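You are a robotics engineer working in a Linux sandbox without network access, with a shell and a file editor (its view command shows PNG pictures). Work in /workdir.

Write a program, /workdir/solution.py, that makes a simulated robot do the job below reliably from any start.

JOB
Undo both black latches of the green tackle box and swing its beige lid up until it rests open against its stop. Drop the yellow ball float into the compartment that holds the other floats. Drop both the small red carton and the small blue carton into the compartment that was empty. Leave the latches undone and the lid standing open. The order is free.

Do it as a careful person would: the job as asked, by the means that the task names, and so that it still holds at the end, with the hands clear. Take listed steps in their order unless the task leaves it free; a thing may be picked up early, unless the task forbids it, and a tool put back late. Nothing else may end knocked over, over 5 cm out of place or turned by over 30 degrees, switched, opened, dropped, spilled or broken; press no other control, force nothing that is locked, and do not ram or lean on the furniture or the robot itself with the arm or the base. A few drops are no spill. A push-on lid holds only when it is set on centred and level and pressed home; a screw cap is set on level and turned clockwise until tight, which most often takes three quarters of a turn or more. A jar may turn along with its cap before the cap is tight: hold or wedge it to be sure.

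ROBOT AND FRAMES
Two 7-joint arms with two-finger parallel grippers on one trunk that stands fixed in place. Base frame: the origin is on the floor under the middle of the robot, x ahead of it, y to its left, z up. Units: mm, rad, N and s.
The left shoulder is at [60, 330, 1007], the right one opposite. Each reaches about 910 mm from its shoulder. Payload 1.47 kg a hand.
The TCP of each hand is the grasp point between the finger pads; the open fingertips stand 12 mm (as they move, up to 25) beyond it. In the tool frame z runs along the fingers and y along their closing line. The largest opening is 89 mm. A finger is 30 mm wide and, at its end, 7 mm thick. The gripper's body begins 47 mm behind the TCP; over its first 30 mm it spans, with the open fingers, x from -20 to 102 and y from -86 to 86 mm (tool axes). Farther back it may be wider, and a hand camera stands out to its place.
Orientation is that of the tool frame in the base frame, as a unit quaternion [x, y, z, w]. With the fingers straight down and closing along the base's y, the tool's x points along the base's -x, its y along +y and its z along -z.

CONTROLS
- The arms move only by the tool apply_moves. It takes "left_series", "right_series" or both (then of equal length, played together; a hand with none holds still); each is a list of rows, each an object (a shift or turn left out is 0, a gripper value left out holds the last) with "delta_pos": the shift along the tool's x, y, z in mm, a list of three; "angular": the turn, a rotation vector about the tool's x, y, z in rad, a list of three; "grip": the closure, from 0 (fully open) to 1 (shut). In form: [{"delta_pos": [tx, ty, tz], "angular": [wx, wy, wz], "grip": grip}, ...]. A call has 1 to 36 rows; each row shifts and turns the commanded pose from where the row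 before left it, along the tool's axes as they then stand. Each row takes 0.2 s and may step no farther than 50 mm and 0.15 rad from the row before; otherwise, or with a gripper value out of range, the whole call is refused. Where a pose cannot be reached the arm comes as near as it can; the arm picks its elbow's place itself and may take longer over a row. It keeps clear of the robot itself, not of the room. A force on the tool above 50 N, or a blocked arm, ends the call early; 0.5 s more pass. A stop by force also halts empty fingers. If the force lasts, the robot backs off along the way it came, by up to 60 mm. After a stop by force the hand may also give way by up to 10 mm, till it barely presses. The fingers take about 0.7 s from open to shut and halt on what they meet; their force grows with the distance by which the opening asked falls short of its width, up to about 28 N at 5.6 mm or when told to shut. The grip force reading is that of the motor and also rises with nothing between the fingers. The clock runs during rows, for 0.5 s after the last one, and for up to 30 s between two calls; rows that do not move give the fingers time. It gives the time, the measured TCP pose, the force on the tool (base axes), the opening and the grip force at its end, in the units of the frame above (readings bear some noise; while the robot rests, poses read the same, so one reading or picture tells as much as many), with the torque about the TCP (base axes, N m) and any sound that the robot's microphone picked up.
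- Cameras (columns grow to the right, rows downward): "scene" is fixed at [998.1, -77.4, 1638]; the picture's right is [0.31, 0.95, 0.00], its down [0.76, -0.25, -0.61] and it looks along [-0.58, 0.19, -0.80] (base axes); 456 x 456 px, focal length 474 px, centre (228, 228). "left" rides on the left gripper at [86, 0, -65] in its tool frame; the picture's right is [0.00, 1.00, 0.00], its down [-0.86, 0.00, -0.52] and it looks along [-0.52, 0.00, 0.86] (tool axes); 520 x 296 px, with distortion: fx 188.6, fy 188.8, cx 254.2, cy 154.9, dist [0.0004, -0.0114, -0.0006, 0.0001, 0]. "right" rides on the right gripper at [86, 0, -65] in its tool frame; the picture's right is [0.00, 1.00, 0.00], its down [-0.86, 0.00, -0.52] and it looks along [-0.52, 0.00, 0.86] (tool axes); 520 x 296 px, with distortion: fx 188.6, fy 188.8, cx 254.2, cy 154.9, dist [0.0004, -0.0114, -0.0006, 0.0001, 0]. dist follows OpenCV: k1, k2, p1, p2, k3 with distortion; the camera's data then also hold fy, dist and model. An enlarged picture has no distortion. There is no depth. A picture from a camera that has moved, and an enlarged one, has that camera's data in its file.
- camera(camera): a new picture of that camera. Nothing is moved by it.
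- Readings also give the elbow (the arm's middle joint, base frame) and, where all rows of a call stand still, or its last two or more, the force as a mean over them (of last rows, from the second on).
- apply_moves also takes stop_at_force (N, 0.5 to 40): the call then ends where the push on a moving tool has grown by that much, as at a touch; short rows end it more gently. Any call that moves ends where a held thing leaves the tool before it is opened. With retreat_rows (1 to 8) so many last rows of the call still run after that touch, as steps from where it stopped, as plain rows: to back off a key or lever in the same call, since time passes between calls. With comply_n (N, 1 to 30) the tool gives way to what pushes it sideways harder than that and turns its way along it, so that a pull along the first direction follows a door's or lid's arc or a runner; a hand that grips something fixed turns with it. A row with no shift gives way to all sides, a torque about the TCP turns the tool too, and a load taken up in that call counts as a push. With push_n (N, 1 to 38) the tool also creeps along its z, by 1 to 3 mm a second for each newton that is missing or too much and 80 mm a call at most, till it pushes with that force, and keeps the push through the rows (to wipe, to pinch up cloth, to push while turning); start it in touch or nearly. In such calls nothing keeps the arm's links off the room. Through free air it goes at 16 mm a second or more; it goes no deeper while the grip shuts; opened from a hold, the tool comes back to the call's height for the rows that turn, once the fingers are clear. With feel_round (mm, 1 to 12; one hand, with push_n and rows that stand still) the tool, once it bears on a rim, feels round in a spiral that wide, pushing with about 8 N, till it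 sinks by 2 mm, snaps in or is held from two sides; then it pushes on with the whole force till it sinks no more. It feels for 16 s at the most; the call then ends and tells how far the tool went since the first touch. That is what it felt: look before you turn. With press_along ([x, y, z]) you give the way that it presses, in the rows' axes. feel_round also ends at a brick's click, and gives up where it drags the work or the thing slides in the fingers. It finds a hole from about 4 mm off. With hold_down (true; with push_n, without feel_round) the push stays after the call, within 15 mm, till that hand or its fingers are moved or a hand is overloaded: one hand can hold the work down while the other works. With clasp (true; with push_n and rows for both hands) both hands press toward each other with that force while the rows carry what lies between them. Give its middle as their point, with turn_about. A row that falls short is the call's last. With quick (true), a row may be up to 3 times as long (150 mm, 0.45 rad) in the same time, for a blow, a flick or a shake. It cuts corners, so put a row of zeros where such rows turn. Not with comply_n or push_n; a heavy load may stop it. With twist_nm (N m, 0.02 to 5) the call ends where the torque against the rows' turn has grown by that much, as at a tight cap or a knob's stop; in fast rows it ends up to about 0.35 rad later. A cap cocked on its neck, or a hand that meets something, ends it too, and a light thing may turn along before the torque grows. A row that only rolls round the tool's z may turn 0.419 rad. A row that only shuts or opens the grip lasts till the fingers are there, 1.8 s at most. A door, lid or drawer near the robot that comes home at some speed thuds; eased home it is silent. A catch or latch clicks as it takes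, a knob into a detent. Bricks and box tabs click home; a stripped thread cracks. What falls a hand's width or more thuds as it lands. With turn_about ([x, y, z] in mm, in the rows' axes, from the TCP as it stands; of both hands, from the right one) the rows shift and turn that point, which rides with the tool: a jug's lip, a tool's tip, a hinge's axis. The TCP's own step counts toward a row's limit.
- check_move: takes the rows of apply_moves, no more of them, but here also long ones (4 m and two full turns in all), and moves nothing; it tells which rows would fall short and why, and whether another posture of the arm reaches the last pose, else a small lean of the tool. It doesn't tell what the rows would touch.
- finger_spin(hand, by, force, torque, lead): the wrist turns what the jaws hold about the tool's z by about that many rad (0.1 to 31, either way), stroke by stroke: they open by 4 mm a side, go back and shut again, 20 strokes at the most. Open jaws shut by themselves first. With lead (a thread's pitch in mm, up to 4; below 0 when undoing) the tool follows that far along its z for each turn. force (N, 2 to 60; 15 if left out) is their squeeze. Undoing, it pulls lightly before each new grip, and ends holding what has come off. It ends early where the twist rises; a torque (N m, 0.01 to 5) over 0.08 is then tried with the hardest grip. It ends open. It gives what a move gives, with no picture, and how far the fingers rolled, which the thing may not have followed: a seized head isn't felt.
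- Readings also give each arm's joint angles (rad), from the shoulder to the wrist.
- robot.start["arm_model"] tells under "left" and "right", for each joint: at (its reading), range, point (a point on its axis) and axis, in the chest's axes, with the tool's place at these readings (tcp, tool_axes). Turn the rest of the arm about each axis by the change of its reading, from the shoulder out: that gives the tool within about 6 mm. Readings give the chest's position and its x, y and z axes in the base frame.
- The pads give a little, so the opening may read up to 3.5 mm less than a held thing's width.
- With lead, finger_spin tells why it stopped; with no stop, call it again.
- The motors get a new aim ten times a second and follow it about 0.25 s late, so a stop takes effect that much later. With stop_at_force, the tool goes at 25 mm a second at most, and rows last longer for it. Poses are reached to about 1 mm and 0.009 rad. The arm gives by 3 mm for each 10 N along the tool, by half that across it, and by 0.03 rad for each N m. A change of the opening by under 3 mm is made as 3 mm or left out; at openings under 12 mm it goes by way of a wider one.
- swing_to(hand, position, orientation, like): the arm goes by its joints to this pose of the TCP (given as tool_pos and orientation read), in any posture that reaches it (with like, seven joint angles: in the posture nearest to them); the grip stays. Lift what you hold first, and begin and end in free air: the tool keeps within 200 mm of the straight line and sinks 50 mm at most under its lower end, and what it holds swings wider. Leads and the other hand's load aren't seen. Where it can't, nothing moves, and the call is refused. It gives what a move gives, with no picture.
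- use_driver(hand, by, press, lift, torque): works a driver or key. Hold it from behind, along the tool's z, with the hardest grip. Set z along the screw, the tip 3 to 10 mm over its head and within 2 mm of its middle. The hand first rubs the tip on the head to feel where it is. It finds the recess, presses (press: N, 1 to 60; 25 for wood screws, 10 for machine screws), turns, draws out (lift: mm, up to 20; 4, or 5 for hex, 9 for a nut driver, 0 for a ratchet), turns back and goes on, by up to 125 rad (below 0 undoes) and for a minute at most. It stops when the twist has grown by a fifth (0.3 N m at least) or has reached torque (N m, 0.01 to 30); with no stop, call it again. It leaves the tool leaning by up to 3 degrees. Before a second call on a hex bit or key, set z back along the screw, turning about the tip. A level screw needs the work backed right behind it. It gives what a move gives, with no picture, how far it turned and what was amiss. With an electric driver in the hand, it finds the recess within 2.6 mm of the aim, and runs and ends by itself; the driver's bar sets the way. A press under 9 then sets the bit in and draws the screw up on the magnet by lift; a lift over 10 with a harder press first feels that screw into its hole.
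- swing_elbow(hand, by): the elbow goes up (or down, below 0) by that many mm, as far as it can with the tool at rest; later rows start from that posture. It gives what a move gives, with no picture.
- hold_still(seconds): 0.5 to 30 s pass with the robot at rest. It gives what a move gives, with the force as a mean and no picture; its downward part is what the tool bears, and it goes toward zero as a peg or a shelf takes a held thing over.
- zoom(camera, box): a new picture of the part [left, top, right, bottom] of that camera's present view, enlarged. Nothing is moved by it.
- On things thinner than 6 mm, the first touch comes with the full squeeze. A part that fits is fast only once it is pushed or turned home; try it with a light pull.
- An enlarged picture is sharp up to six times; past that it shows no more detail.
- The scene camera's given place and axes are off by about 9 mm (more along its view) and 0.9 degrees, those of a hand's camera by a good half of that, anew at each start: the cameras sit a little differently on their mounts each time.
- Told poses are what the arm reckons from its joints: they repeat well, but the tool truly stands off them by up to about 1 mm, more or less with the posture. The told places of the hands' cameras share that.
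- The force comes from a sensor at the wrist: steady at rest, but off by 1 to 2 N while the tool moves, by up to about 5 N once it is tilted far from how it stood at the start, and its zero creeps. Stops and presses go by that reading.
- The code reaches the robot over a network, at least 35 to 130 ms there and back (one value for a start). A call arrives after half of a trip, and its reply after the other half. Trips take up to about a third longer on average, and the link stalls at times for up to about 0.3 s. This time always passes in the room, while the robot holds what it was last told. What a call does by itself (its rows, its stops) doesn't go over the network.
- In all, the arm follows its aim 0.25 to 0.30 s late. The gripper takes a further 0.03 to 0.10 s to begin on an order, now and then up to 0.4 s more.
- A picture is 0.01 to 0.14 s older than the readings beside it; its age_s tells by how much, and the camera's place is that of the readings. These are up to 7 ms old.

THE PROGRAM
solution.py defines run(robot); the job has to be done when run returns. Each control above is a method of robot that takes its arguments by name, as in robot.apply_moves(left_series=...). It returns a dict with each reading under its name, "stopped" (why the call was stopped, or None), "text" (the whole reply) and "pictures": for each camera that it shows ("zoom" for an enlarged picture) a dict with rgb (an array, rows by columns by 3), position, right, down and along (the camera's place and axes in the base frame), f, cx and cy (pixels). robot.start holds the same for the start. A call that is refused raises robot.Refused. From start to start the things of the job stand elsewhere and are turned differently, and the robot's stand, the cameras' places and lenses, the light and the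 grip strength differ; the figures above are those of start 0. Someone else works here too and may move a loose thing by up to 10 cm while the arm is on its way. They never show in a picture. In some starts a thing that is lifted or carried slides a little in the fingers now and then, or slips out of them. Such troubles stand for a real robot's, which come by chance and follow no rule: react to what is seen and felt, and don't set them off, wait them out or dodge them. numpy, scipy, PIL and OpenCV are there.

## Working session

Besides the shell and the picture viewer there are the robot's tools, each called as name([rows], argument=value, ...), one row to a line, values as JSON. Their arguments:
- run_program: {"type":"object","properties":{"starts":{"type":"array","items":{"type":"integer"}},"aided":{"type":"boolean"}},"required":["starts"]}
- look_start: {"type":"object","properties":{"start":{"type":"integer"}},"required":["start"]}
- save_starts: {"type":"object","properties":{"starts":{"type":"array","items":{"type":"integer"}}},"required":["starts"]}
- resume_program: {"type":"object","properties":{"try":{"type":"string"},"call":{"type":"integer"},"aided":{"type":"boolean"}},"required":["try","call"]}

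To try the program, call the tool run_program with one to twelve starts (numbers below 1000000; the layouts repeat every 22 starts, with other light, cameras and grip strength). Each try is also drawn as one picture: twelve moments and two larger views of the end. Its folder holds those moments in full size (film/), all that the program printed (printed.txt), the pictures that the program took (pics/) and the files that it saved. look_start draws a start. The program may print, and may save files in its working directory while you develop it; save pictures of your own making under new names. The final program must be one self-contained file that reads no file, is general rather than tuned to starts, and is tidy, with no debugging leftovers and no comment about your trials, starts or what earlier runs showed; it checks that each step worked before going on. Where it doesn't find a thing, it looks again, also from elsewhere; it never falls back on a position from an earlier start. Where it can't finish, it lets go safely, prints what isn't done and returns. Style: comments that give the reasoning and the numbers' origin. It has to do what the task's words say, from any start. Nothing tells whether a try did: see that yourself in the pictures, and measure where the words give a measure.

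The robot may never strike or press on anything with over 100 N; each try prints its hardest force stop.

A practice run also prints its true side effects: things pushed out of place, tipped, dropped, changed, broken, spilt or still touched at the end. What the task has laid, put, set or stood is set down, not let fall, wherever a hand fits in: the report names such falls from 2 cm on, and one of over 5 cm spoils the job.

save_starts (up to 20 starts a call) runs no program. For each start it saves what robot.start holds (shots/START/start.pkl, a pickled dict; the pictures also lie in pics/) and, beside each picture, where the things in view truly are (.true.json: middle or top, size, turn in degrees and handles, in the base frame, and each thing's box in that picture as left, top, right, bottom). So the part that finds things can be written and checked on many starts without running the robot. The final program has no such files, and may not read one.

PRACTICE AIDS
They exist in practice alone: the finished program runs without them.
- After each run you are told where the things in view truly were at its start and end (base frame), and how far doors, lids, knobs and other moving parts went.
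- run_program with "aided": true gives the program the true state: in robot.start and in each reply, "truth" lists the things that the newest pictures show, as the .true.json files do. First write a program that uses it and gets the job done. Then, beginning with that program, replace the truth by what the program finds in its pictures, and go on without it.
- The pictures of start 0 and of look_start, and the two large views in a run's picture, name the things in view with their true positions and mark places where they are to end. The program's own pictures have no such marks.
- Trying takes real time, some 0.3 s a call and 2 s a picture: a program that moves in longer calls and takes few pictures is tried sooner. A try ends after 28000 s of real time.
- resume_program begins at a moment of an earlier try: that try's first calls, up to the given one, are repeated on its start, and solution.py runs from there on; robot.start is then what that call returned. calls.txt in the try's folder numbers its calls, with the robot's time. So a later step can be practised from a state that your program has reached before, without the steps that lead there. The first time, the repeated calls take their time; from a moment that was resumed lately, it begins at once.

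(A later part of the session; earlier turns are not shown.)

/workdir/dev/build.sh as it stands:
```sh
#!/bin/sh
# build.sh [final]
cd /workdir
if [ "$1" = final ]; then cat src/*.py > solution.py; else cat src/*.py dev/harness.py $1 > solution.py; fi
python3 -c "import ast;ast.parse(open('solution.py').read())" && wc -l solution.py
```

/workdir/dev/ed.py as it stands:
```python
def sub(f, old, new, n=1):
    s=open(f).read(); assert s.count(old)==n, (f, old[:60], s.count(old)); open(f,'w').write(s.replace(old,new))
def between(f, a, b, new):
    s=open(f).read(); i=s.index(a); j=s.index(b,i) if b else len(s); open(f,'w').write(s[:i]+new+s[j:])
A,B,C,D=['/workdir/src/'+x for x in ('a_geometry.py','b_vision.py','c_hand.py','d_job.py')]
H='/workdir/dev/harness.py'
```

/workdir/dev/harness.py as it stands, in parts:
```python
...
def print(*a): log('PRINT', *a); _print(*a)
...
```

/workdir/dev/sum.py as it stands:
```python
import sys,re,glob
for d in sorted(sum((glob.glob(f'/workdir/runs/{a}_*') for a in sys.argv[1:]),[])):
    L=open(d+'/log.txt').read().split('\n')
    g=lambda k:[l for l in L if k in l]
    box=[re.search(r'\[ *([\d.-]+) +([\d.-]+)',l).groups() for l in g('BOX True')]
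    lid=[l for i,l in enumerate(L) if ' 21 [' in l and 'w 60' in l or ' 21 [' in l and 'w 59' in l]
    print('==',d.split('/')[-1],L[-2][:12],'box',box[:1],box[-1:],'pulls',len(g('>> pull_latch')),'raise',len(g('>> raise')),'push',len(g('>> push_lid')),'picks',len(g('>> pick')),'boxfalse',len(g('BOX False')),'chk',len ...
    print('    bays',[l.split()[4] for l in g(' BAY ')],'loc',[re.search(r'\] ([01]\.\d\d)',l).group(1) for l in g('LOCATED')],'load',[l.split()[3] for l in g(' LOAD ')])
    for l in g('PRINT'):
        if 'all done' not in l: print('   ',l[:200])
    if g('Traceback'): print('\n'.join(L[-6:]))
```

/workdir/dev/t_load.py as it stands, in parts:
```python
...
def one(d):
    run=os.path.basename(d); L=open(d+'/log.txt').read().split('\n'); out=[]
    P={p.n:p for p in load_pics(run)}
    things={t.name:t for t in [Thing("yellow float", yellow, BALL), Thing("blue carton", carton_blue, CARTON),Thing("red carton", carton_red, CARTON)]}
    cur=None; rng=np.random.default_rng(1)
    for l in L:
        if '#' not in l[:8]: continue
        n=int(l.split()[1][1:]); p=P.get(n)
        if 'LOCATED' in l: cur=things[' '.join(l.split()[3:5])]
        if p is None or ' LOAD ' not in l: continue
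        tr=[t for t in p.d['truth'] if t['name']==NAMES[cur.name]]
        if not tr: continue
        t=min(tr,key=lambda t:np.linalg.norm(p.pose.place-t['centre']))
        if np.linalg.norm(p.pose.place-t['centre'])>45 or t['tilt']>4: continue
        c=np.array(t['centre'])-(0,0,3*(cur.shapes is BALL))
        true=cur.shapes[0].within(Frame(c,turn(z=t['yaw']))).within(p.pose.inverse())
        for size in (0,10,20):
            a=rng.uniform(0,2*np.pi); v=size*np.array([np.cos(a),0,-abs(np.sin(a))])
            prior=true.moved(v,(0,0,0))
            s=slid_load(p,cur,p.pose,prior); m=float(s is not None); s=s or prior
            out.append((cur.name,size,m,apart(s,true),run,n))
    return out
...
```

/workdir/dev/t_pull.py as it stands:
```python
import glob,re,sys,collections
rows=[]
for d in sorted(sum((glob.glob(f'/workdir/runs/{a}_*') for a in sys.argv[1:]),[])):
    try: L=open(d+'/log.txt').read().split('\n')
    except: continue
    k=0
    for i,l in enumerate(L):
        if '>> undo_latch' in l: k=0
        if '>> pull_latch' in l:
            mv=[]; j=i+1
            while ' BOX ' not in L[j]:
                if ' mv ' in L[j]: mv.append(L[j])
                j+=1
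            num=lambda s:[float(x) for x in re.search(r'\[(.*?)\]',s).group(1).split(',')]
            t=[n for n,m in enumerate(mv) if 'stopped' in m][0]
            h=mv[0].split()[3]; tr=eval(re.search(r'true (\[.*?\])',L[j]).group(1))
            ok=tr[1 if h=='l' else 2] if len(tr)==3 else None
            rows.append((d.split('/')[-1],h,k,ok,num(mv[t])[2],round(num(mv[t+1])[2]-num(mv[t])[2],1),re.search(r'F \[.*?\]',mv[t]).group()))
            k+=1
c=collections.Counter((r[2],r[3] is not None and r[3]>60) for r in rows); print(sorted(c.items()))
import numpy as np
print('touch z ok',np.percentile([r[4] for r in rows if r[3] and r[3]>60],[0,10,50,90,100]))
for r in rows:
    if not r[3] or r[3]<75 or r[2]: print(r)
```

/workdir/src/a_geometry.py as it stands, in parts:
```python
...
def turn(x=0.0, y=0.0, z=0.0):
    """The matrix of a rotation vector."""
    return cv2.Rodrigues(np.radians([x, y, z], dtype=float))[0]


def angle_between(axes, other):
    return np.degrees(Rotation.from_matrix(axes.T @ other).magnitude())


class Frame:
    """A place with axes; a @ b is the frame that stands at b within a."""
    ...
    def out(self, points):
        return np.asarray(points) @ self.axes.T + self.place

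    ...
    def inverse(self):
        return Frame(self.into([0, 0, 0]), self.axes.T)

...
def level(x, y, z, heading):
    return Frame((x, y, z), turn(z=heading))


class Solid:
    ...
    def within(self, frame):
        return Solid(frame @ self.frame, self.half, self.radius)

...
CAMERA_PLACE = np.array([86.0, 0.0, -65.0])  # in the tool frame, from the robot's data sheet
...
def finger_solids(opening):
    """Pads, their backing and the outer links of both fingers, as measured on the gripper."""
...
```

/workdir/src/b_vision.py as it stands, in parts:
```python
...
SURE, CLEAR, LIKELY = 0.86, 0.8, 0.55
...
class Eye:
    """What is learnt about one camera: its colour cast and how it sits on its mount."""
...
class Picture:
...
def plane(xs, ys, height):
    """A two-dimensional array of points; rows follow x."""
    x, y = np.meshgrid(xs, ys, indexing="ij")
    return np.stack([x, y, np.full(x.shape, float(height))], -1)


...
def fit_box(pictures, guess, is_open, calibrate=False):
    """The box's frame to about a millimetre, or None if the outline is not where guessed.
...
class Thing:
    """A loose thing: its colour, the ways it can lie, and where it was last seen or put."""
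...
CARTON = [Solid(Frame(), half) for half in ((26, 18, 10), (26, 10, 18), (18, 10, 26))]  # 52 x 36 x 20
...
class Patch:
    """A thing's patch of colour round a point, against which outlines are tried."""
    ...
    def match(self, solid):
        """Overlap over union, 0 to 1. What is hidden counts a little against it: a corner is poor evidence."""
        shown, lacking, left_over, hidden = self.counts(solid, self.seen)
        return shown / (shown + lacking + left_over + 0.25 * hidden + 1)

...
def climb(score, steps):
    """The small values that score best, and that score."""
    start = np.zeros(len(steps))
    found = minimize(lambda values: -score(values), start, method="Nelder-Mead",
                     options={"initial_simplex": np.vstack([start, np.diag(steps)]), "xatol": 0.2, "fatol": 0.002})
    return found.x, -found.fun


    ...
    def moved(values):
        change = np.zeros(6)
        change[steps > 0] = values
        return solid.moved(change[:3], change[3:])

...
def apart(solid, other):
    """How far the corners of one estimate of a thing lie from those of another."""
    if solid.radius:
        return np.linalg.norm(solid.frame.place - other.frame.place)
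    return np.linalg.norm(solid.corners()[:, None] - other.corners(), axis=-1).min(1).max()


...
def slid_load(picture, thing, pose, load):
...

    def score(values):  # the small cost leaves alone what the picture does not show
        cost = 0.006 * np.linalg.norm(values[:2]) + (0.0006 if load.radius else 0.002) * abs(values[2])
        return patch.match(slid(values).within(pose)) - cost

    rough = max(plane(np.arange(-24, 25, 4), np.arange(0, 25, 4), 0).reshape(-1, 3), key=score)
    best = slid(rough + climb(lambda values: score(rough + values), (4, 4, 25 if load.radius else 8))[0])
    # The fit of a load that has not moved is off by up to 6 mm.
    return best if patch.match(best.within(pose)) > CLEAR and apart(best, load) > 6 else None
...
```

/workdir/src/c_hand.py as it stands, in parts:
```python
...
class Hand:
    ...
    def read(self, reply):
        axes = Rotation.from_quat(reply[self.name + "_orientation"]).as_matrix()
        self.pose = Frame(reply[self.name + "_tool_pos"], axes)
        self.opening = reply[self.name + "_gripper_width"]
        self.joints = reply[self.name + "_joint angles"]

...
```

View /workdir/m_load.png

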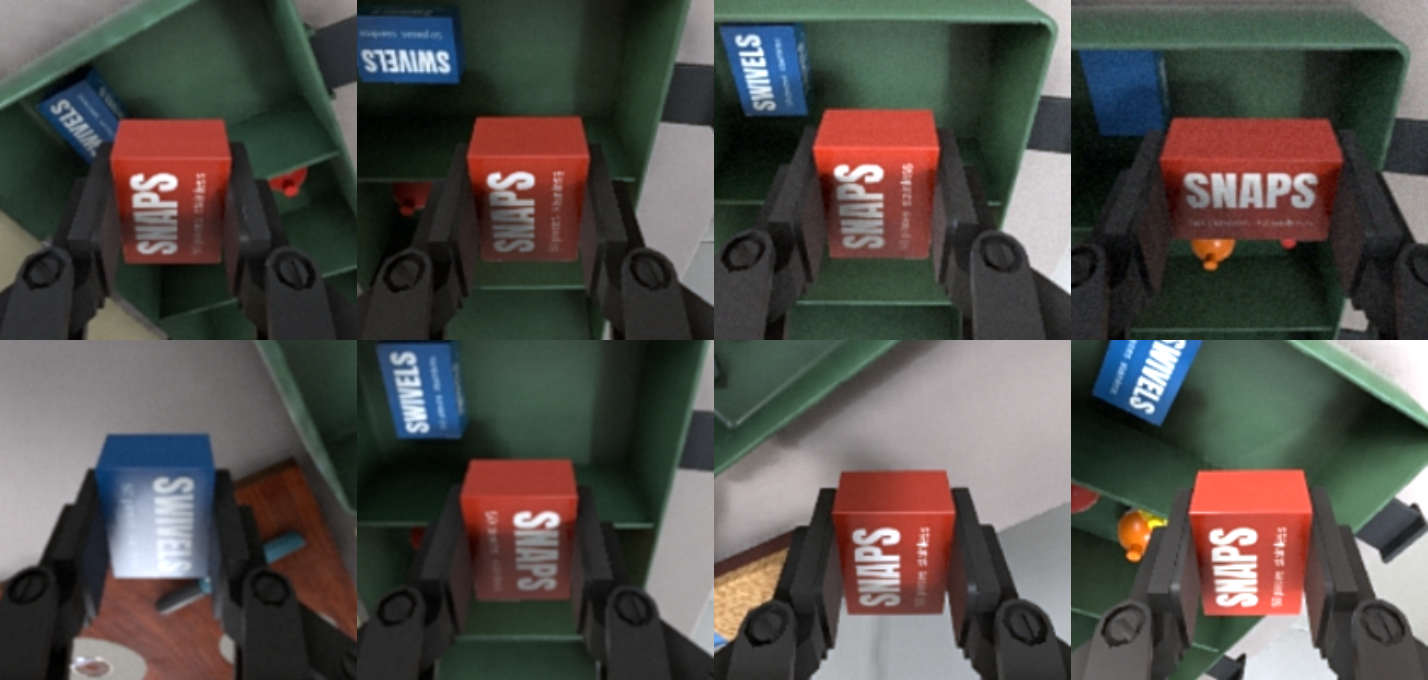

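```bash
cd /workdir && cat > dev/t_2020.py <<'E'
exec(open('/workdir/dev/lib.py').read())
import json
d='/workdir/runs/039_start2020/pics/'
def data(n):
    j=json.load(open(d+n+'.json')); j['rgb']=cv2.imread(d+n+'.png')[...,::-1].copy(); return j
NOM=Frame(CAMERA_PLACE,np.column_stack([[0,1,0],[-.8544,0,-.5196],[-.5196,0,.8544]]))
eyes={h:Eye(data('000_'+h)) for h in ('left','right')}
def pic(n,opening):
    j=data(n); cam=Frame(j['position'],np.column_stack([j['right'],j['down'],j['along']])); pose=cam@NOM.inverse()
    p=Picture(j,eyes[n.split('_')[1]],[s.within(pose) for s in finger_solids(opening)]); p.pose=pose; return p
V=[pic(n,88.7) for n in ('006_left','010_left','013_left','021_right','025_right','029_right')]
f=fit_box(V,level(650,0,760,0),False,True); print(f.place,[e.mount for e in eyes.values()])
for e in eyes.values(): e.doubt=3
th=Thing("blue carton", carton_blue, CARTON)
p=pic('169_right',54); s=CARTON[0].within(Frame((539,-431,770),turn(z=105))); load=s.within(p.pose.inverse()); print('load',load.frame.place)
for n in ('175','180','183','190','232','236'):
    p=pic(n+'_right',35); r=slid_load(p,th,p.pose,load)
    print(n, r and (r.frame.place-load.frame.place, angle_between(r.frame.axes,load.frame.axes)))
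E
python3 dev/t_2020.py
cat > dev/alt2.py <<'E'
def slid_load(picture, thing, pose, load):
    def colour(red, blue):
        gain = 2 if thing.colour is carton_blue else 1
        return thing.colour(gain * red, gain * blue)
    patch = Patch(picture, colour, pose.out(load.frame.place))
    def slid(values):
        return load.moved((values[0], 0, values[1]), (0, values[2], 0))
    def score(values):
        cost = 0.006 * np.linalg.norm(values[:2]) + (0.0006 if load.radius else 0.002) * abs(values[2])
        return patch.match(slid(values).within(pose)) - cost
    rough = max(plane(np.arange(-24, 25, 4), np.arange(0, 25, 4), 0).reshape(-1, 3), key=score)
    v=rough + climb(lambda values: score(rough + values), (4, 4, 25 if load.radius else 8))[0]
    best = slid(v)
    ok=patch.match(best.within(pose)) > CLEAR and apart(best, load) > 6
    if ok and os.environ.get('V'): INFO.append((v.round(0),round(patch.match(best.within(pose)),2),round(score(v)-score(np.zeros(3)),2)))
    return best if ok and score(v)-score(np.zeros(3))>float(os.environ.get('GAIN',0)) and abs(v[2])<float(os.environ.get('TILT',999)) else None
INFO=[]
E
sed -i 's/out.append((cur.name,size,m,apart(s,true),run,n))/out.append((cur.name,size,m,apart(s,true),run,n,INFO.pop() if globals().get("INFO") else None))/' dev/t_load.py
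V=1 ALT=dev/alt2.py python3 dev/t_load.py 031 032 033 034 035 036 | tail -8; for g in 0.05 0.1; do echo GAIN $g; GAIN=$g ALT=dev/alt2.py python3 dev/t_load.py 031 032 033 034 035 036; done
```

```text
[651.12  -0.1  758.87] [array([-6.86,  2.07,  1.26, -0.83,  0.16,  0.12]), array([ 0.7 , -2.98, -3.86, -0.45, -0.54,  0.12])]
load [-1.28 -1.37 17.75]
175 (array([-12.95,   0.  ,   3.85]), np.float64(6.43027969003673))
180 (array([-8.25,  0.  ,  0.54]), np.float64(8.374273738179886))
183 (array([-8.21,  0.  , -0.49]), np.float64(7.498431063464117))
190 (array([-8.32,  0.  , -1.78]), np.float64(5.917463372234563))
232 None
236 None
('red carton', 0, 1.0, np.float64(7.541488470838736), '031_start50', 194, (array([ 3.,  3., -7.]), np.float64(0.89), np.float64(0.1)))
('red carton', 0, 1.0, np.float64(7.258474193936609), '031_start53', 188, (array([ 3.,  4., -4.]), np.float64(0.84), np.float64(0.12)))
('red carton', 0, 1.0, np.float64(6.674056384298618), '031_start56', 194, (array([ 3.,  3., -4.]), np.float64(0.9), np.float64(0.13)))
('red carton', 0, 1.0, np.float64(30.87982328660805), '033_start65', 287, (array([-5., 21., 38.]), np.float64(0.9), np.float64(0.26)))
('blue carton', 0, 1.0, np.float64(40.372877648589636), '034_start73', 233, (array([-4., 25., 39.]), np.float64(0.89), np.float64(0.14)))
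('red carton', 0, 1.0, np.float64(8.213017815712554), '034_start73', 293, (array([ 4.,  5., -4.]), np.float64(0.89), np.float64(0.16)))
('red carton', 0, 1.0, np.float64(7.738879291122123), '035_start80', 194, (array([ 4.,  6., -1.]), np.float64(0.81), np.float64(0.16)))
('red carton', 0, 1.0, np.float64(8.745898977218138), '035_start80', 198, (array([ 6.,  4., -4.]), np.float64(0.81), np.float64(0.17)))
GAIN 0.05
yellow float 0 58 flagged 0.0 err [0. 0. 0. 0.]
yellow float 10 58 flagged 0.31 err [10.   10.   10.   13.68]
yellow float 20 58 flagged 0.91 err [ 7.54 11.75 15.6  20.  ]
blue carton 0 57 flagged 0.02 err [ 0.    0.    0.   40.37]
blue carton 10 57 flagged 0.91 err [ 2.67  3.93  8.69 27.36]
blue carton 20 57 flagged 0.91 err [ 6.63  8.95 14.9  20.  ]
red carton 0 77 flagged 0.09 err [ 0.    0.    0.   30.88]
red carton 10 77 flagged 0.97 err [ 3.63  4.78  6.73 10.  ]
red carton 20 77 flagged 0.97 err [ 6.57  8.7  11.89 43.82]
('red carton', 0, 1.0, np.float64(7.541488470838736), '031_start50', 194, None)
('red carton', 0, 1.0, np.float64(7.258474193936609), '031_start53', 188, None)
('red carton', 0, 1.0, np.float64(6.674056384298618), '031_start56', 194, None)
('red carton', 0, 1.0, np.float64(30.87982328660805), '033_start65', 287, None)
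('blue carton', 0, 1.0, np.float64(40.372877648589636), '034_start73', 233, None)
('red carton', 0, 1.0, np.float64(8.213017815712554), '034_start73', 293, None)
('red carton', 0, 1.0, np.float64(7.738879291122123), '035_start80', 194, None)
('red carton', 0, 1.0, np.float64(8.745898977218138), '035_start80', 198, None)
GAIN 0.1
yellow float 0 58 flagged 0.0 err [0. 0. 0. 0.]
yellow float 10 58 flagged 0.31 err [10.   10.   10.   13.68]
yellow float 20 58 flagged 0.88 err [ 7.67 12.18 20.   20.  ]
blue carton 0 57 flagged 0.02 err [ 0.    0.    0.   40.37]
blue carton 10 57 flagged 0.89 err [ 2.67  4.28 10.   27.36]
blue carton 20 57 flagged 0.82 err [ 6.75  9.18 20.   20.  ]
red carton 0 77 flagged 0.09 err [ 0.    0.    0.   30.88]
red carton 10 77 flagged 0.97 err [ 3.63  4.78  6.73 10.  ]
red carton 20 77 flagged 0.97 err [ 6.57  8.7  11.89 43.82]
('red carton', 0, 1.0, np.float64(7.541488470838736), '031_start50', 194, None)
('red carton', 0, 1.0, np.float64(7.258474193936609), '031_start53', 188, None)
('red carton', 0, 1.0, np.float64(6.674056384298618), '031_start56', 194, None)
('red carton', 0, 1.0, np.float64(30.87982328660805), '033_start65', 287, None)
('blue carton', 0, 1.0, np.float64(40.372877648589636), '034_start73', 233, None)
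('red carton', 0, 1.0, np.float64(8.213017815712554), '034_start73', 293, None)
('red carton', 0, 1.0, np.float64(7.738879291122123), '035_start80', 194, None)
('red carton', 0, 1.0, np.float64(8.745898977218138), '035_start80', 198, None)
```

```bash
cd /workdir && python3 - <<'E'
exec(open('/workdir/dev/ed.py').read())
sub(B,'''    def score(values):  # the small cost leaves alone what the picture does not show
        cost = 0.006 * np.linalg.norm(values[:2]) + (0.0006 if load.radius else 0.002) * abs(values[2])
        return patch.match(slid(values).within(pose)) - cost

    rough = max(plane(np.arange(-24, 25, 4), np.arange(0, 25, 4), 0).reshape(-1, 3), key=score)
''','''    def score(values):  # the small cost leaves alone what the picture does not show
        cost = 0.006 * np.linalg.norm(values[:2]) + (0.0006 if load.radius else 0.004) * abs(values[2])
        held = values[1] < 13  # the tips reach about this far past a thing's upper edge
        return held * patch.match(slid(values).within(pose)) - cost

    rough = max(plane(np.arange(-24, 25, 4), np.arange(0, 13, 4), 0).reshape(-1, 3), key=score)
''')
E
sed -i 's/v=size\*np.array(\[np.cos(a),0,-abs(np.sin(a))\])/v=size*np.array([np.cos(a),0,-abs(np.sin(a))]); v[2]=max(v[2],-11)/' dev/t_load.py;  python3 dev/t_load.py 031 032 033 034 035 036; python3 dev/t_2020.py
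```

```text
yellow float 0 58 flagged 0.0 err [0. 0. 0. 0.]
yellow float 10 58 flagged 0.31 err [10.   10.   10.   13.68]
yellow float 20 58 flagged 0.67 err [ 8.58 16.53 16.53 16.53]
blue carton 0 57 flagged 0.0 err [0. 0. 0. 0.]
blue carton 10 57 flagged 0.89 err [ 1.86  3.02  7.09 10.  ]
blue carton 20 57 flagged 0.91 err [ 3.17  5.46 13.41 20.  ]
red carton 0 77 flagged 0.04 err [0.   0.   0.   7.19]
red carton 10 77 flagged 0.96 err [ 2.89  4.6   6.42 10.  ]
red carton 20 77 flagged 0.94 err [ 4.27  5.75  7.42 20.  ]
('red carton', 0, 1.0, np.float64(6.61825218506738), '031_start50', 194, None)
('red carton', 0, 1.0, np.float64(6.839936134230939), '034_start73', 293, None)
('red carton', 0, 1.0, np.float64(7.194415090769752), '035_start80', 194, None)
[651.12  -0.1  758.87] [array([-6.86,  2.07,  1.26, -0.83,  0.16,  0.12]), array([ 0.7 , -2.98, -3.86, -0.45, -0.54,  0.12])]
load [-1.28 -1.37 17.75]
175 (array([-12.78,   0.  ,   3.74]), np.float64(6.334428801161498))
180 (array([-12.77,   0.  ,   4.58]), np.float64(3.7453047521031104))
183 (array([-10.54,   0.  ,   1.81]), np.float64(5.182595093439013))
190 (array([-12.1 ,   0.  ,   1.76]), np.float64(1.525834801811736))
232 None
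236 None
```

```bash
cd /workdir && dev/build.sh && sed -i "s/'load',\[l.split()\[3\] for l in g(' LOAD ')\])/'slid',[l[10:130] for l in g('SLID')])/" dev/sum.py
```

```text
1717 solution.py
```

run_program(starts=[2021,100,86,2020,14,108,109,110], aided=true)

```text
start 2021: the program ran to its end; ended at 321 s after 211 calls; force stops 0; side effects: none; picture: runs/040_start2021/film.png
truly, at the start (base frame, mm): left tackle box latch middle [561.0, 195.0, 823.0], turned to -0.0 degrees (shut 0.0, open 80.0); right tackle box latch middle [561.0, 5.0, 823.0], turned to -0.0 degrees (shut 0.0, open 80.0); tackle box lid middle [649.0, 100.0, 827.0], turned to -0.0 degrees (shut 0.0, open 104.0); fishing float middle [552.0, -109.0, 778.0], turned -103.0 degrees; carton of swivels middle [691.0, -358.0, 770.0], turned 33.0 degrees; carton of snaps middle [691.0, 380.0, 770.0], turned 104.0 degrees
truly, at the end (base frame, mm): left tackle box latch middle [545.0, 186.0, 807.0], turned to 80.0 degrees (shut 0.0, open 80.0); right tackle box latch middle [550.0, -4.0, 807.0], turned to 80.0 degrees (shut 0.0, open 80.0); tackle box lid middle [768.0, 97.0, 906.0], turned to 104.0 degrees (shut 0.0, open 104.0); fishing float middle [655.0, 63.0, 782.0], turned -102.0 degrees; tackle box float compartment top [655.0, 93.0, 764.0], turned -88.0 degrees; carton of swivels middle [698.0, -22.0, 774.0], turned 92.0 degrees; tackle box flasher compartment top [658.0, -9.0, 764.0], turned -88.0 degrees; carton of snaps middle [634.0, -1.0, 774.0], turned 121.0 degrees; small lead sinker middle [591.0, 202.0, 770.0], turned -91.0 degrees; small lead sinker middle [621.0, 194.0, 770.0], turned -98.0 degrees; medium lead sinker middle [652.0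, 202.0, 772.0], turned -79.0 degrees
truly, parts that move: left tackle box latch turns from 0 (shut) to 80 (open) degrees: -0 at the start, -0 to 80 on the way, 80 at the end; right tackle box latch turns from 0 (shut) to 80 (open) degrees: -0 at the start, -0 to 80 on the way, 80 at the end; tackle box lid turns from 0 (shut) to 104 (open) degrees: -0 at the start, -0 to 104 on the way, 104 at the end
all done

start 100: the program ran to its end; ended at 314 s after 205 calls; force stops 0; side effects: none; picture: runs/040_start100/film.png
truly, at the start (base frame, mm): left tackle box latch middle [561.0, 145.0, 823.0], turned to -0.0 degrees (shut 0.0, open 80.0); right tackle box latch middle [561.0, -45.0, 823.0], turned to -0.0 degrees (shut 0.0, open 80.0); tackle box lid middle [649.0, 50.0, 827.0], turned to -0.0 degrees (shut 0.0, open 104.0); fishing float middle [519.0, -392.0, 778.0], turned 78.0 degrees; carton of swivels middle [541.0, -285.0, 770.0], turned -94.0 degrees; carton of snaps middle [694.0, 272.0, 770.0], turned -128.0 degrees
truly, at the end (base frame, mm): left tackle box latch middle [548.0, 140.0, 807.0], turned to 80.0 degrees (shut 0.0, open 80.0); right tackle box latch middle [552.0, -50.0, 807.0], turned to 80.0 degrees (shut 0.0, open 80.0); tackle box lid middle [771.0, 50.0, 906.0], turned to 104.0 degrees (shut 0.0, open 104.0); fishing float middle [607.0, 59.0, 780.0], turned 121.0 degrees; tackle box float compartment top [659.0, 47.0, 764.0], turned -89.0 degrees; carton of swivels middle [699.0, -60.0, 774.0], turned -88.0 degrees; tackle box flasher compartment top [661.0, -55.0, 764.0], turned -89.0 degrees; carton of snaps middle [640.0, -57.0, 774.0], turned -118.0 degrees; small lead sinker middle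 [595.0, 155.0, 770.0], turned -91.0 degrees; small lead sinker middle [624.0, 148.0, 770.0], turned -98.0 degrees
truly, parts that move: left tackle box latch turns from 0 (shut) to 80 (open) degrees: -0 at the start, -0 to 80 on the way, 80 at the end; right tackle box latch turns from 0 (shut) to 80 (open) degrees: -0 at the start, -0 to 80 on the way, 80 at the end; tackle box lid turns from 0 (shut) to 104 (open) degrees: -0 at the start, -0 to 104 on the way, 104 at the end
all done

start 86: the program ran to its end; ended at 328 s after 211 calls; force stops 0; side effects: none; picture: runs/040_start86/film.png
truly, at the start (base frame, mm): left tackle box latch middle [561.0, 95.0, 823.0], turned to -0.0 degrees (shut 0.0, open 80.0); right tackle box latch middle [561.0, -95.0, 823.0], turned to -0.0 degrees (shut 0.0, open 80.0); tackle box lid middle [649.0, 0.0, 827.0], turned to -0.0 degrees (shut 0.0, open 104.0); fishing float middle [512.0, -324.0, 778.0], turned 111.0 degrees; carton of swivels middle [571.0, -354.0, 770.0], turned 1.0 degrees; carton of snaps middle [619.0, 222.0, 770.0], turned 66.0 degrees
truly, at the end (base frame, mm): left tackle box latch middle [548.0, 86.0, 807.0], turned to 80.0 degrees (shut 0.0, open 80.0); right tackle box latch middle [557.0, -104.0, 807.0], turned to 80.0 degrees (shut 0.0, open 80.0); tackle box lid middle [773.0, 1.0, 906.0], turned to 104.0 degrees (shut 0.0, open 104.0); fishing float middle [650.0, -35.0, 782.0], turned 93.0 degrees; tackle box float compartment top [661.0, -5.0, 764.0], turned -87.0 degrees; carton of swivels middle [711.0, -113.0, 774.0], turned 94.0 degrees; tackle box flasher compartment top [665.0, -107.0, 764.0], turned -87.0 degrees; carton of snaps middle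 [647.0, -110.0, 774.0], turned 108.0 degrees; small lead sinker middle [594.0, 102.0, 770.0], turned -90.0 degrees
truly, parts that move: left tackle box latch turns from 0 (shut) to 80 (open) degrees: -0 at the start, -0 to 80 on the way, 80 at the end; right tackle box latch turns from 0 (shut) to 80 (open) degrees: -0 at the start, -0 to 80 on the way, 80 at the end; tackle box lid turns from 0 (shut) to 104 (open) degrees: -0 at the start, -0 to 104 on the way, 104 at the end
all done

start 2020: the program ran to its end; ended at 457 s after 315 calls; force stops 0; side effects: none; picture: runs/040_start2020/film.png
truly, at the start (base frame, mm): left tackle box latch middle [561.0, 95.0, 823.0], turned to -0.0 degrees (shut 0.0, open 80.0); right tackle box latch middle [561.0, -95.0, 823.0], turned to -0.0 degrees (shut 0.0, open 80.0); tackle box lid middle [649.0, 0.0, 827.0], turned to -0.0 degrees (shut 0.0, open 104.0); fishing float middle [552.0, -299.0, 778.0], turned 35.0 degrees; carton of swivels middle [539.0, -431.0, 770.0], turned 105.0 degrees; carton of snaps middle [718.0, 275.0, 770.0], turned 87.0 degrees
truly, at the end (base frame, mm): left tackle box latch middle [549.0, 90.0, 807.0], turned to 80.0 degrees (shut 0.0, open 80.0); right tackle box latch middle [553.0, -100.0, 807.0], turned to 80.0 degrees (shut 0.0, open 80.0); tackle box lid middle [772.0, 0.0, 906.0], turned to 104.0 degrees (shut 0.0, open 104.0); fishing float middle [707.0, 28.0, 778.0], turned -32.0 degrees; tackle box float compartment top [660.0, -4.0, 764.0], turned -89.0 degrees; carton of swivels middle [703.0, -117.0, 774.0], turned 91.0 degrees; tackle box flasher compartment top [662.0, -106.0, 764.0], turned -89.0 degrees; carton of snaps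 middle [637.0, -108.0, 774.0], turned 121.0 degrees; small lead sinker middle [595.0, 105.0, 770.0], turned -91.0 degrees
truly, parts that move: left tackle box latch turns from 0 (shut) to 80 (open) degrees: -0 at the start, -0 to 80 on the way, 80 at the end; right tackle box latch turns from 0 (shut) to 80 (open) degrees: -0 at the start, -0 to 80 on the way, 80 at the end; tackle box lid turns from 0 (shut) to 104 (open) degrees: -0 at the start, -0 to 104 on the way, 104 at the end
trying the yellow float again, since it could not be set down in the box
trying the yellow float again, since it could not be set down in the box
all done

start 14: the program ran to its end; ended at 327 s after 211 calls; force stops 0; side effects: none; picture: runs/040_start14/film.png
truly, at the start (base frame, mm): left tackle box latch middle [561.0, 195.0, 823.0], turned to -0.0 degrees (shut 0.0, open 80.0); right tackle box latch middle [561.0, 5.0, 823.0], turned to -0.0 degrees (shut 0.0, open 80.0); tackle box lid middle [649.0, 100.0, 827.0], turned to -0.0 degrees (shut 0.0, open 104.0); fishing float middle [504.0, -366.0, 778.0], turned -131.0 degrees; carton of swivels middle [681.0, -264.0, 770.0], turned 175.0 degrees; carton of snaps middle [698.0, 399.0, 770.0], turned -124.0 degrees
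truly, at the end (base frame, mm): left tackle box latch middle [550.0, 187.0, 807.0], turned to 80.0 degrees (shut 0.0, open 80.0); right tackle box latch middle [554.0, -2.0, 807.0], turned to 80.0 degrees (shut 0.0, open 80.0); tackle box lid middle [773.0, 98.0, 906.0], turned to 104.0 degrees (shut 0.0, open 104.0); fishing float middle [666.0, 63.0, 782.0], turned -128.0 degrees; tackle box float compartment top [660.0, 94.0, 764.0], turned -89.0 degrees; carton of swivels middle [704.0, -21.0, 774.0], turned 91.0 degrees; tackle box flasher compartment top [663.0, -8.0, 764.0], turned -89.0 degrees; carton of snaps middle [642.0, -9.0, 774.0], turned -119.0 degrees; small lead sinker middle [595.0, 203.0, 770.0], turned -91.0 degrees; small lead sinker middle [625.0, 195.0, 770.0], turned -98.0 degrees; medium lead sinker middle [657.0, 203.0, 772.0], turned -79.0 degrees
truly, parts that move: left tackle box latch turns from 0 (shut) to 80 (open) degrees: -0 at the start, -0 to 80 on the way, 80 at the end; right tackle box latch turns from 0 (shut) to 80 (open) degrees: -0 at the start, -0 to 80 on the way, 80 at the end; tackle box lid turns from 0 (shut) to 104 (open) degrees: -0 at the start, -0 to 104 on the way, 104 at the end
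all done

start 108: the program ran to its end; ended at 308 s after 205 calls; force stops 0; side effects: none; picture: runs/040_start108/film.png
truly, at the start (base frame, mm): left tackle box latch middle [561.0, 95.0, 823.0], turned to -0.0 degrees (shut 0.0, open 80.0); right tackle box latch middle [561.0, -95.0, 823.0], turned to -0.0 degrees (shut 0.0, open 80.0); tackle box lid middle [649.0, 0.0, 827.0], turned to -0.0 degrees (shut 0.0, open 104.0); fishing float middle [512.0, -324.0, 778.0], turned 111.0 degrees; carton of swivels middle [571.0, -354.0, 770.0], turned 1.0 degrees; carton of snaps middle [619.0, 222.0, 770.0], turned 66.0 degrees
truly, at the end (base frame, mm): left tackle box latch middle [551.0, 91.0, 807.0], turned to 80.0 degrees (shut 0.0, open 80.0); right tackle box latch middle [555.0, -99.0, 807.0], turned to 80.0 degrees (shut 0.0, open 80.0); tackle box lid middle [774.0, 0.0, 906.0], turned to 104.0 degrees (shut 0.0, open 104.0); fishing float middle [662.0, -29.0, 782.0], turned 91.0 degrees; tackle box float compartment top [661.0, -3.0, 764.0], turned -89.0 degrees; carton of swivels middle [698.0, -110.0, 774.0], turned 90.0 degrees; tackle box flasher compartment top [663.0, -105.0, 764.0], turned -89.0 degrees; carton of snaps middle [637.0, -109.0, 774.0], turned 60.0 degrees; small lead sinker middle [597.0, 106.0, 770.0], turned -91.0 degrees
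truly, parts that move: left tackle box latch turns from 0 (shut) to 80 (open) degrees: -0 at the start, -0 to 80 on the way, 80 at the end; right tackle box latch turns from 0 (shut) to 80 (open) degrees: -0 at the start, -0 to 80 on the way, 80 at the end; tackle box lid turns from 0 (shut) to 104 (open) degrees: -0 at the start, -0 to 104 on the way, 104 at the end
all done

start 109: the program ran to its end; ended at 323 s after 212 calls; force stops 0; side effects: none; picture: runs/040_start109/film.png
truly, at the start (base frame, mm): left tackle box latch middle [561.0, 145.0, 823.0], turned to -0.0 degrees (shut 0.0, open 80.0); right tackle box latch middle [561.0, -45.0, 823.0], turned to -0.0 degrees (shut 0.0, open 80.0); tackle box lid middle [649.0, 50.0, 827.0], turned to -0.0 degrees (shut 0.0, open 104.0); fishing float middle [569.0, -290.0, 778.0], turned 144.0 degrees; carton of swivels middle [596.0, -356.0, 770.0], turned 135.0 degrees; carton of snaps middle [506.0, 124.0, 770.0], turned -93.0 degrees
truly, at the end (base frame, mm): left tackle box latch middle [549.0, 144.0, 807.0], turned to 80.0 degrees (shut 0.0, open 80.0); right tackle box latch middle [550.0, -46.0, 807.0], turned to 80.0 degrees (shut 0.0, open 80.0); tackle box lid middle [771.0, 50.0, 906.0], turned to 104.0 degrees (shut 0.0, open 104.0); fishing float middle [664.0, 18.0, 782.0], turned 143.0 degrees; tackle box float compartment top [658.0, 48.0, 764.0], turned -90.0 degrees; carton of swivels middle [693.0, -64.0, 774.0], turned 89.0 degrees; tackle box flasher compartment top [659.0, -54.0, 764.0], turned -90.0 degrees; carton of snaps middle [628.0, -54.0, 774.0], turned 134.0 degrees; small lead sinker middle [595.0, 158.0, 770.0], turned -92.0 degrees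; small lead sinker middle [625.0, 150.0, 770.0], turned -99.0 degrees
truly, parts that move: left tackle box latch turns from 0 (shut) to 80 (open) degrees: -0 at the start, -0 to 80 on the way, 80 at the end; right tackle box latch turns from 0 (shut) to 80 (open) degrees: -0 at the start, -0 to 80 on the way, 80 at the end; tackle box lid turns from 0 (shut) to 104 (open) degrees: -0 at the start, -0 to 104 on the way, 104 at the end
all done

start 110: the program ran to its end; ended at 332 s after 218 calls; force stops 0; side effects: none; picture: runs/040_start110/film.png
truly, at the start (base frame, mm): left tackle box latch middle [561.0, 145.0, 823.0], turned to -0.0 degrees (shut 0.0, open 80.0); right tackle box latch middle [561.0, -45.0, 823.0], turned to -0.0 degrees (shut 0.0, open 80.0); tackle box lid middle [649.0, 50.0, 827.0], turned to -0.0 degrees (shut 0.0, open 104.0); fishing float middle [656.0, -147.0, 778.0], turned -161.0 degrees; carton of swivels middle [539.0, -206.0, 770.0], turned -145.0 degrees; carton of snaps middle [652.0, 330.0, 770.0], turned 127.0 degrees
truly, at the end (base frame, mm): left tackle box latch middle [552.0, 139.0, 807.0], turned to 80.0 degrees (shut 0.0, open 80.0); right tackle box latch middle [557.0, -50.0, 807.0], turned to 80.0 degrees (shut 0.0, open 80.0); tackle box lid middle [776.0, 51.0, 906.0], turned to 104.0 degrees (shut 0.0, open 104.0); fishing float middle [664.0, 16.0, 782.0], turned -160.0 degrees; tackle box float compartment top [663.0, 47.0, 764.0], turned -88.0 degrees; carton of swivels middle [709.0, -69.0, 774.0], turned -89.0 degrees; tackle box flasher compartment top [666.0, -55.0, 764.0], turned -88.0 degrees; carton of snaps middle [652.0, -65.0, 774.0], turned 92.0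 degrees; small lead sinker middle [597.0, 155.0, 770.0], turned -91.0 degrees; small lead sinker middle [627.0, 147.0, 770.0], turned -98.0 degrees
truly, parts that move: left tackle box latch turns from 0 (shut) to 80 (open) degrees: -0 at the start, -0 to 80 on the way, 80 at the end; right tackle box latch turns from 0 (shut) to 80 (open) degrees: -0 at the start, -0 to 80 on the way, 80 at the end; tackle box lid turns from 0 (shut) to 104 (open) degrees: -0 at the start, -0 to 104 on the way, 104 at the end
all done
```

```bash
cd /workdir && python3 dev/sum.py 040; python3 dev/t_pull.py 040; grep -n "LOAD\|lower\|LANDING\|could not\|slid" runs/040_start2020/log.txt | head -80
```

```text
== 040_start100   314 #205 P box [('648.4', '49.9')] [('658.5', '47.9')] pulls 2 raise 1 push 1 picks 3 boxfalse 0 chk 0 moved 0 / 3 ['F [0.9, -0.4, 5.5]']
    bays ['0.000', '0.328', '0.098'] loc ['0.97', '0.87', '0.93', '0.95', '0.95', '0.92'] slid []
== 040_start108   308 #205 P box [('649.1', '-1.2')] [('661.', '-3.4')] pulls 2 raise 1 push 1 picks 3 boxfalse 0 chk 0 moved 0 / 3 ['F [0.7, 2.5, 4.3]']
    bays ['0.000', '0.366', '0.103'] loc ['0.93', '0.76', '0.93', '0.92', '0.97', '0.92'] slid []
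== 040_start109   323 #212 P box [('650.6', '47.8')] [('660.4', '47.8')] pulls 2 raise 1 push 1 picks 3 boxfalse 0 chk 0 moved 0 / 3 ['F [1.2, 0.1, 5.6]']
    bays ['0.000', '0.325', '0.088'] loc ['0.96', '0.70', '0.94', '0.96', '0.94', '0.96'] slid []
== 040_start110   332 #218 P box [('650.7', '48.8')] [('665.1', '46.1')] pulls 2 raise 1 push 1 picks 3 boxfalse 0 chk 0 moved 1 / 3 ['F [0.8, 0.7, 6.7]']
    bays ['0.000', '0.317', '0.094'] loc ['0.96', '0.76', '0.93', '0.91', '0.96', '0.89'] slid [" LOAD ('SLID', array([0.7, 0. , 8.7]), 'apart 9.7', 'err [2.9 0.1 0.4] yaw -0 tilt (2, 3)') | prior err [ 2.4 -0.3  9.1]"]
== 040_start14   327 #211 P box [('652.', '98.7')] [('662.3', '93.9')] pulls 2 raise 1 push 1 picks 3 boxfalse 0 chk 0 moved 0 / 3 ['F [0.1, 0.0, 2.3]']
    bays ['0.000', '0.319', '0.080'] loc ['0.96', '0.76', '0.91', '0.91', '0.94', '0.89'] slid []
== 040_start2020   457 #315 P box [('650.7', '-0.2')] [('661.1', '-3.4')] pulls 2 raise 1 push 1 picks 5 boxfalse 0 chk 0 moved 0 / 9 ['F [-0.1, 3.6, 3.7]']
    bays ['0.000', '0.338', '0.076'] loc ['0.97', '0.90', '0.90', '0.92', '0.95', '0.91', '0.95', '0.96', '0.93'] slid [" LOAD ('SLID', array([-7. ,  0. ,  5.5]), 'apart 8.9', 'err [-2.   1.5  8.1] yaw 0 tilt (123, 124)') | prior err [-2.1  "]
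      229 #142 PRINT trying the yellow float again, since it could not be set down in the box
      304 #195 PRINT trying the yellow float again, since it could not be set down in the box
== 040_start2021   321 #211 P box [('651.', '99.4')] [('657.', '93.3')] pulls 2 raise 1 push 1 picks 3 boxfalse 0 chk 0 moved 0 / 3 ['F [0.5, 1.1, 6.6]']
    bays ['0.000', '0.324', '0.104'] loc ['0.95', '0.76', '0.87', '0.90', '0.95', '0.94'] slid []
== 040_start86   328 #211 P box [('651.8', '-0.5')] [('664.1', '-4.8')] pulls 2 raise 1 push 1 picks 3 boxfalse 0 chk 0 moved 0 / 3 ['F [-0.5, 1.8, 5.4]']
    bays ['0.000', '0.326', '0.047'] loc ['0.91', '0.79', '0.92', '0.95', '0.97', '0.95'] slid []
[((0, True), 16)]
touch z ok [857.3  857.55 858.   858.65 859.4 ]
98:  172 #103 LANDING (array([  4. , -28. ,  31.4]), array([ -1.8,   0.6, -89.1]))
112:  189 #115 LOAD None | prior err [-0.9 12.1 14.7] yaw 0 tilt (2, 106)
113:  189 #116 LANDING (array([  4. , -28. ,  31.4]), array([ -1.9,   0.7, -89.1]))
115:  195 #119 LOAD None | prior err [-0.4 11.1 16.4] yaw 0 tilt (0, 105)
117:  195 #119 >> lower
120:  198 #122 LOAD None | prior err [ 0.  11.1 15.9] yaw 0 tilt (0, 107)
121:  198 #123 LANDING (array([  4. , -28. ,  31.4]), array([ -1.9,   0.7, -89.1]))
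123:  203 #126 LOAD None | prior err [ 0.1 11.1 15.2] yaw 0 tilt (0, 107)
125:  203 #126 >> lower
128:  206 #129 LOAD None | prior err [-0.7 12.1 15.2] yaw 0 tilt (0, 110)
129:  206 #130 LANDING (array([  4. , -28. ,  31.4]), array([ -1.9,   0.7, -89.1]))
131:  211 #133 LOAD None | prior err [-0.6 12.2 15.3] yaw 0 tilt (0, 110)
133:  211 #133 >> lower
144:  229 #142 PRINT trying the yellow float again, since it could not be set down in the box
159:  244 #156 LANDING (array([  4. , -28. ,  31.9]), array([  0. ,   0. , -89.1]))
173:  264 #168 LOAD None | prior err [-2.7  8.6 13.8] yaw 0 tilt (107, 124)
174:  264 #169 LANDING (array([  4. , -28. ,  31.9]), array([  0. ,   0. , -89.1]))
176:  269 #172 LOAD None | prior err [-1.6  8.7 14. ] yaw 0 tilt (107, 124)
178:  269 #172 >> lower
181:  272 #175 LOAD None | prior err [-3.8  8.9 12.1] yaw 0 tilt (107, 124)
182:  272 #176 LANDING (array([  4. , -28. ,  31.9]), array([  0. ,   0. , -89.1]))
184:  276 #179 LOAD None | prior err [-2.1  9.1 13.4] yaw 0 tilt (107, 124)
186:  276 #179 >> lower
189:  280 #182 LOAD None | prior err [-3.3  8.6 11.6] yaw 0 tilt (107, 125)
190:  280 #183 LANDING (array([  4. , -28. ,  31.9]), array([  0. ,   0. , -89.1]))
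192:  284 #186 LOAD ('SLID', array([-7. ,  0. ,  5.5]), 'apart 8.9', 'err [-2.   1.5  8.1] yaw 0 tilt (123, 124)') | prior err [-2.1  8.5 13.7] yaw 0 tilt (106, 124)
193:  284 #187 LANDING (array([-44.,  24.,  32.]), array([  0. ,   0. , -89.1]))
202:  304 #195 PRINT trying the yellow float again, since it could not be set down in the box
216:  318 #209 LANDING (array([44. , 28. , 38.2]), array([ 24. ,   0.4, -89.1]))
230:  336 #221 LOAD None | prior err [-1.7 -2.3  2.6] yaw 0 tilt (106, 106)
231:  336 #222 LANDING (array([44., 28., 23.]), array([ 16. ,   0.3, -89.1]))
233:  341 #225 LOAD None | prior err [-0.8 -2.7  3.3] yaw 0 tilt (100, 100)
235:  341 #225 >> lower
238:  345 #228 LOAD None | prior err [-1.5 -2.   3.3] yaw 0 tilt (100, 101)
239:  345 #229 LANDING (array([44., 28., 23.]), array([ 16. ,   0.3, -89.1]))
241:  348 #232 LOAD None | prior err [-1.4 -1.9  2.5] yaw 0 tilt (100, 101)
243:  348 #232 >> lower
256:  364 #243 LANDING (array([  36. , -110. ,   20.5]), array([ 16. ,   0.3, -89.1]))
270:  380 #255 LOAD None | prior err [-0.1 -0.2 -2. ] yaw 0 tilt (0, 0)
271:  380 #256 LANDING (array([  40., -114.,   20.]), array([ 15.9,   0.6, -89. ]))
273:  385 #259 LOAD None | prior err [ 1.1 -1.6 -1. ] yaw -0 tilt (16, 16)
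275:  385 #259 >> lower
288:  403 #273 LANDING (array([ -24., -110.,   19.]), array([  0.1,  -8. , 105.9]))
302:  416 #285 LOAD None | prior err [-0.9 -1.6 -1.4] yaw -0 tilt (0, 0)
303:  416 #286 LANDING (array([ -24. , -106. ,   19.3]), array([  0.3,  -7.9, 120.9]))
305:  421 #289 LOAD None | prior err [ 1.4 -1.  -0.4] yaw -0 tilt (8, 8)
307:  421 #289 >> lower
```

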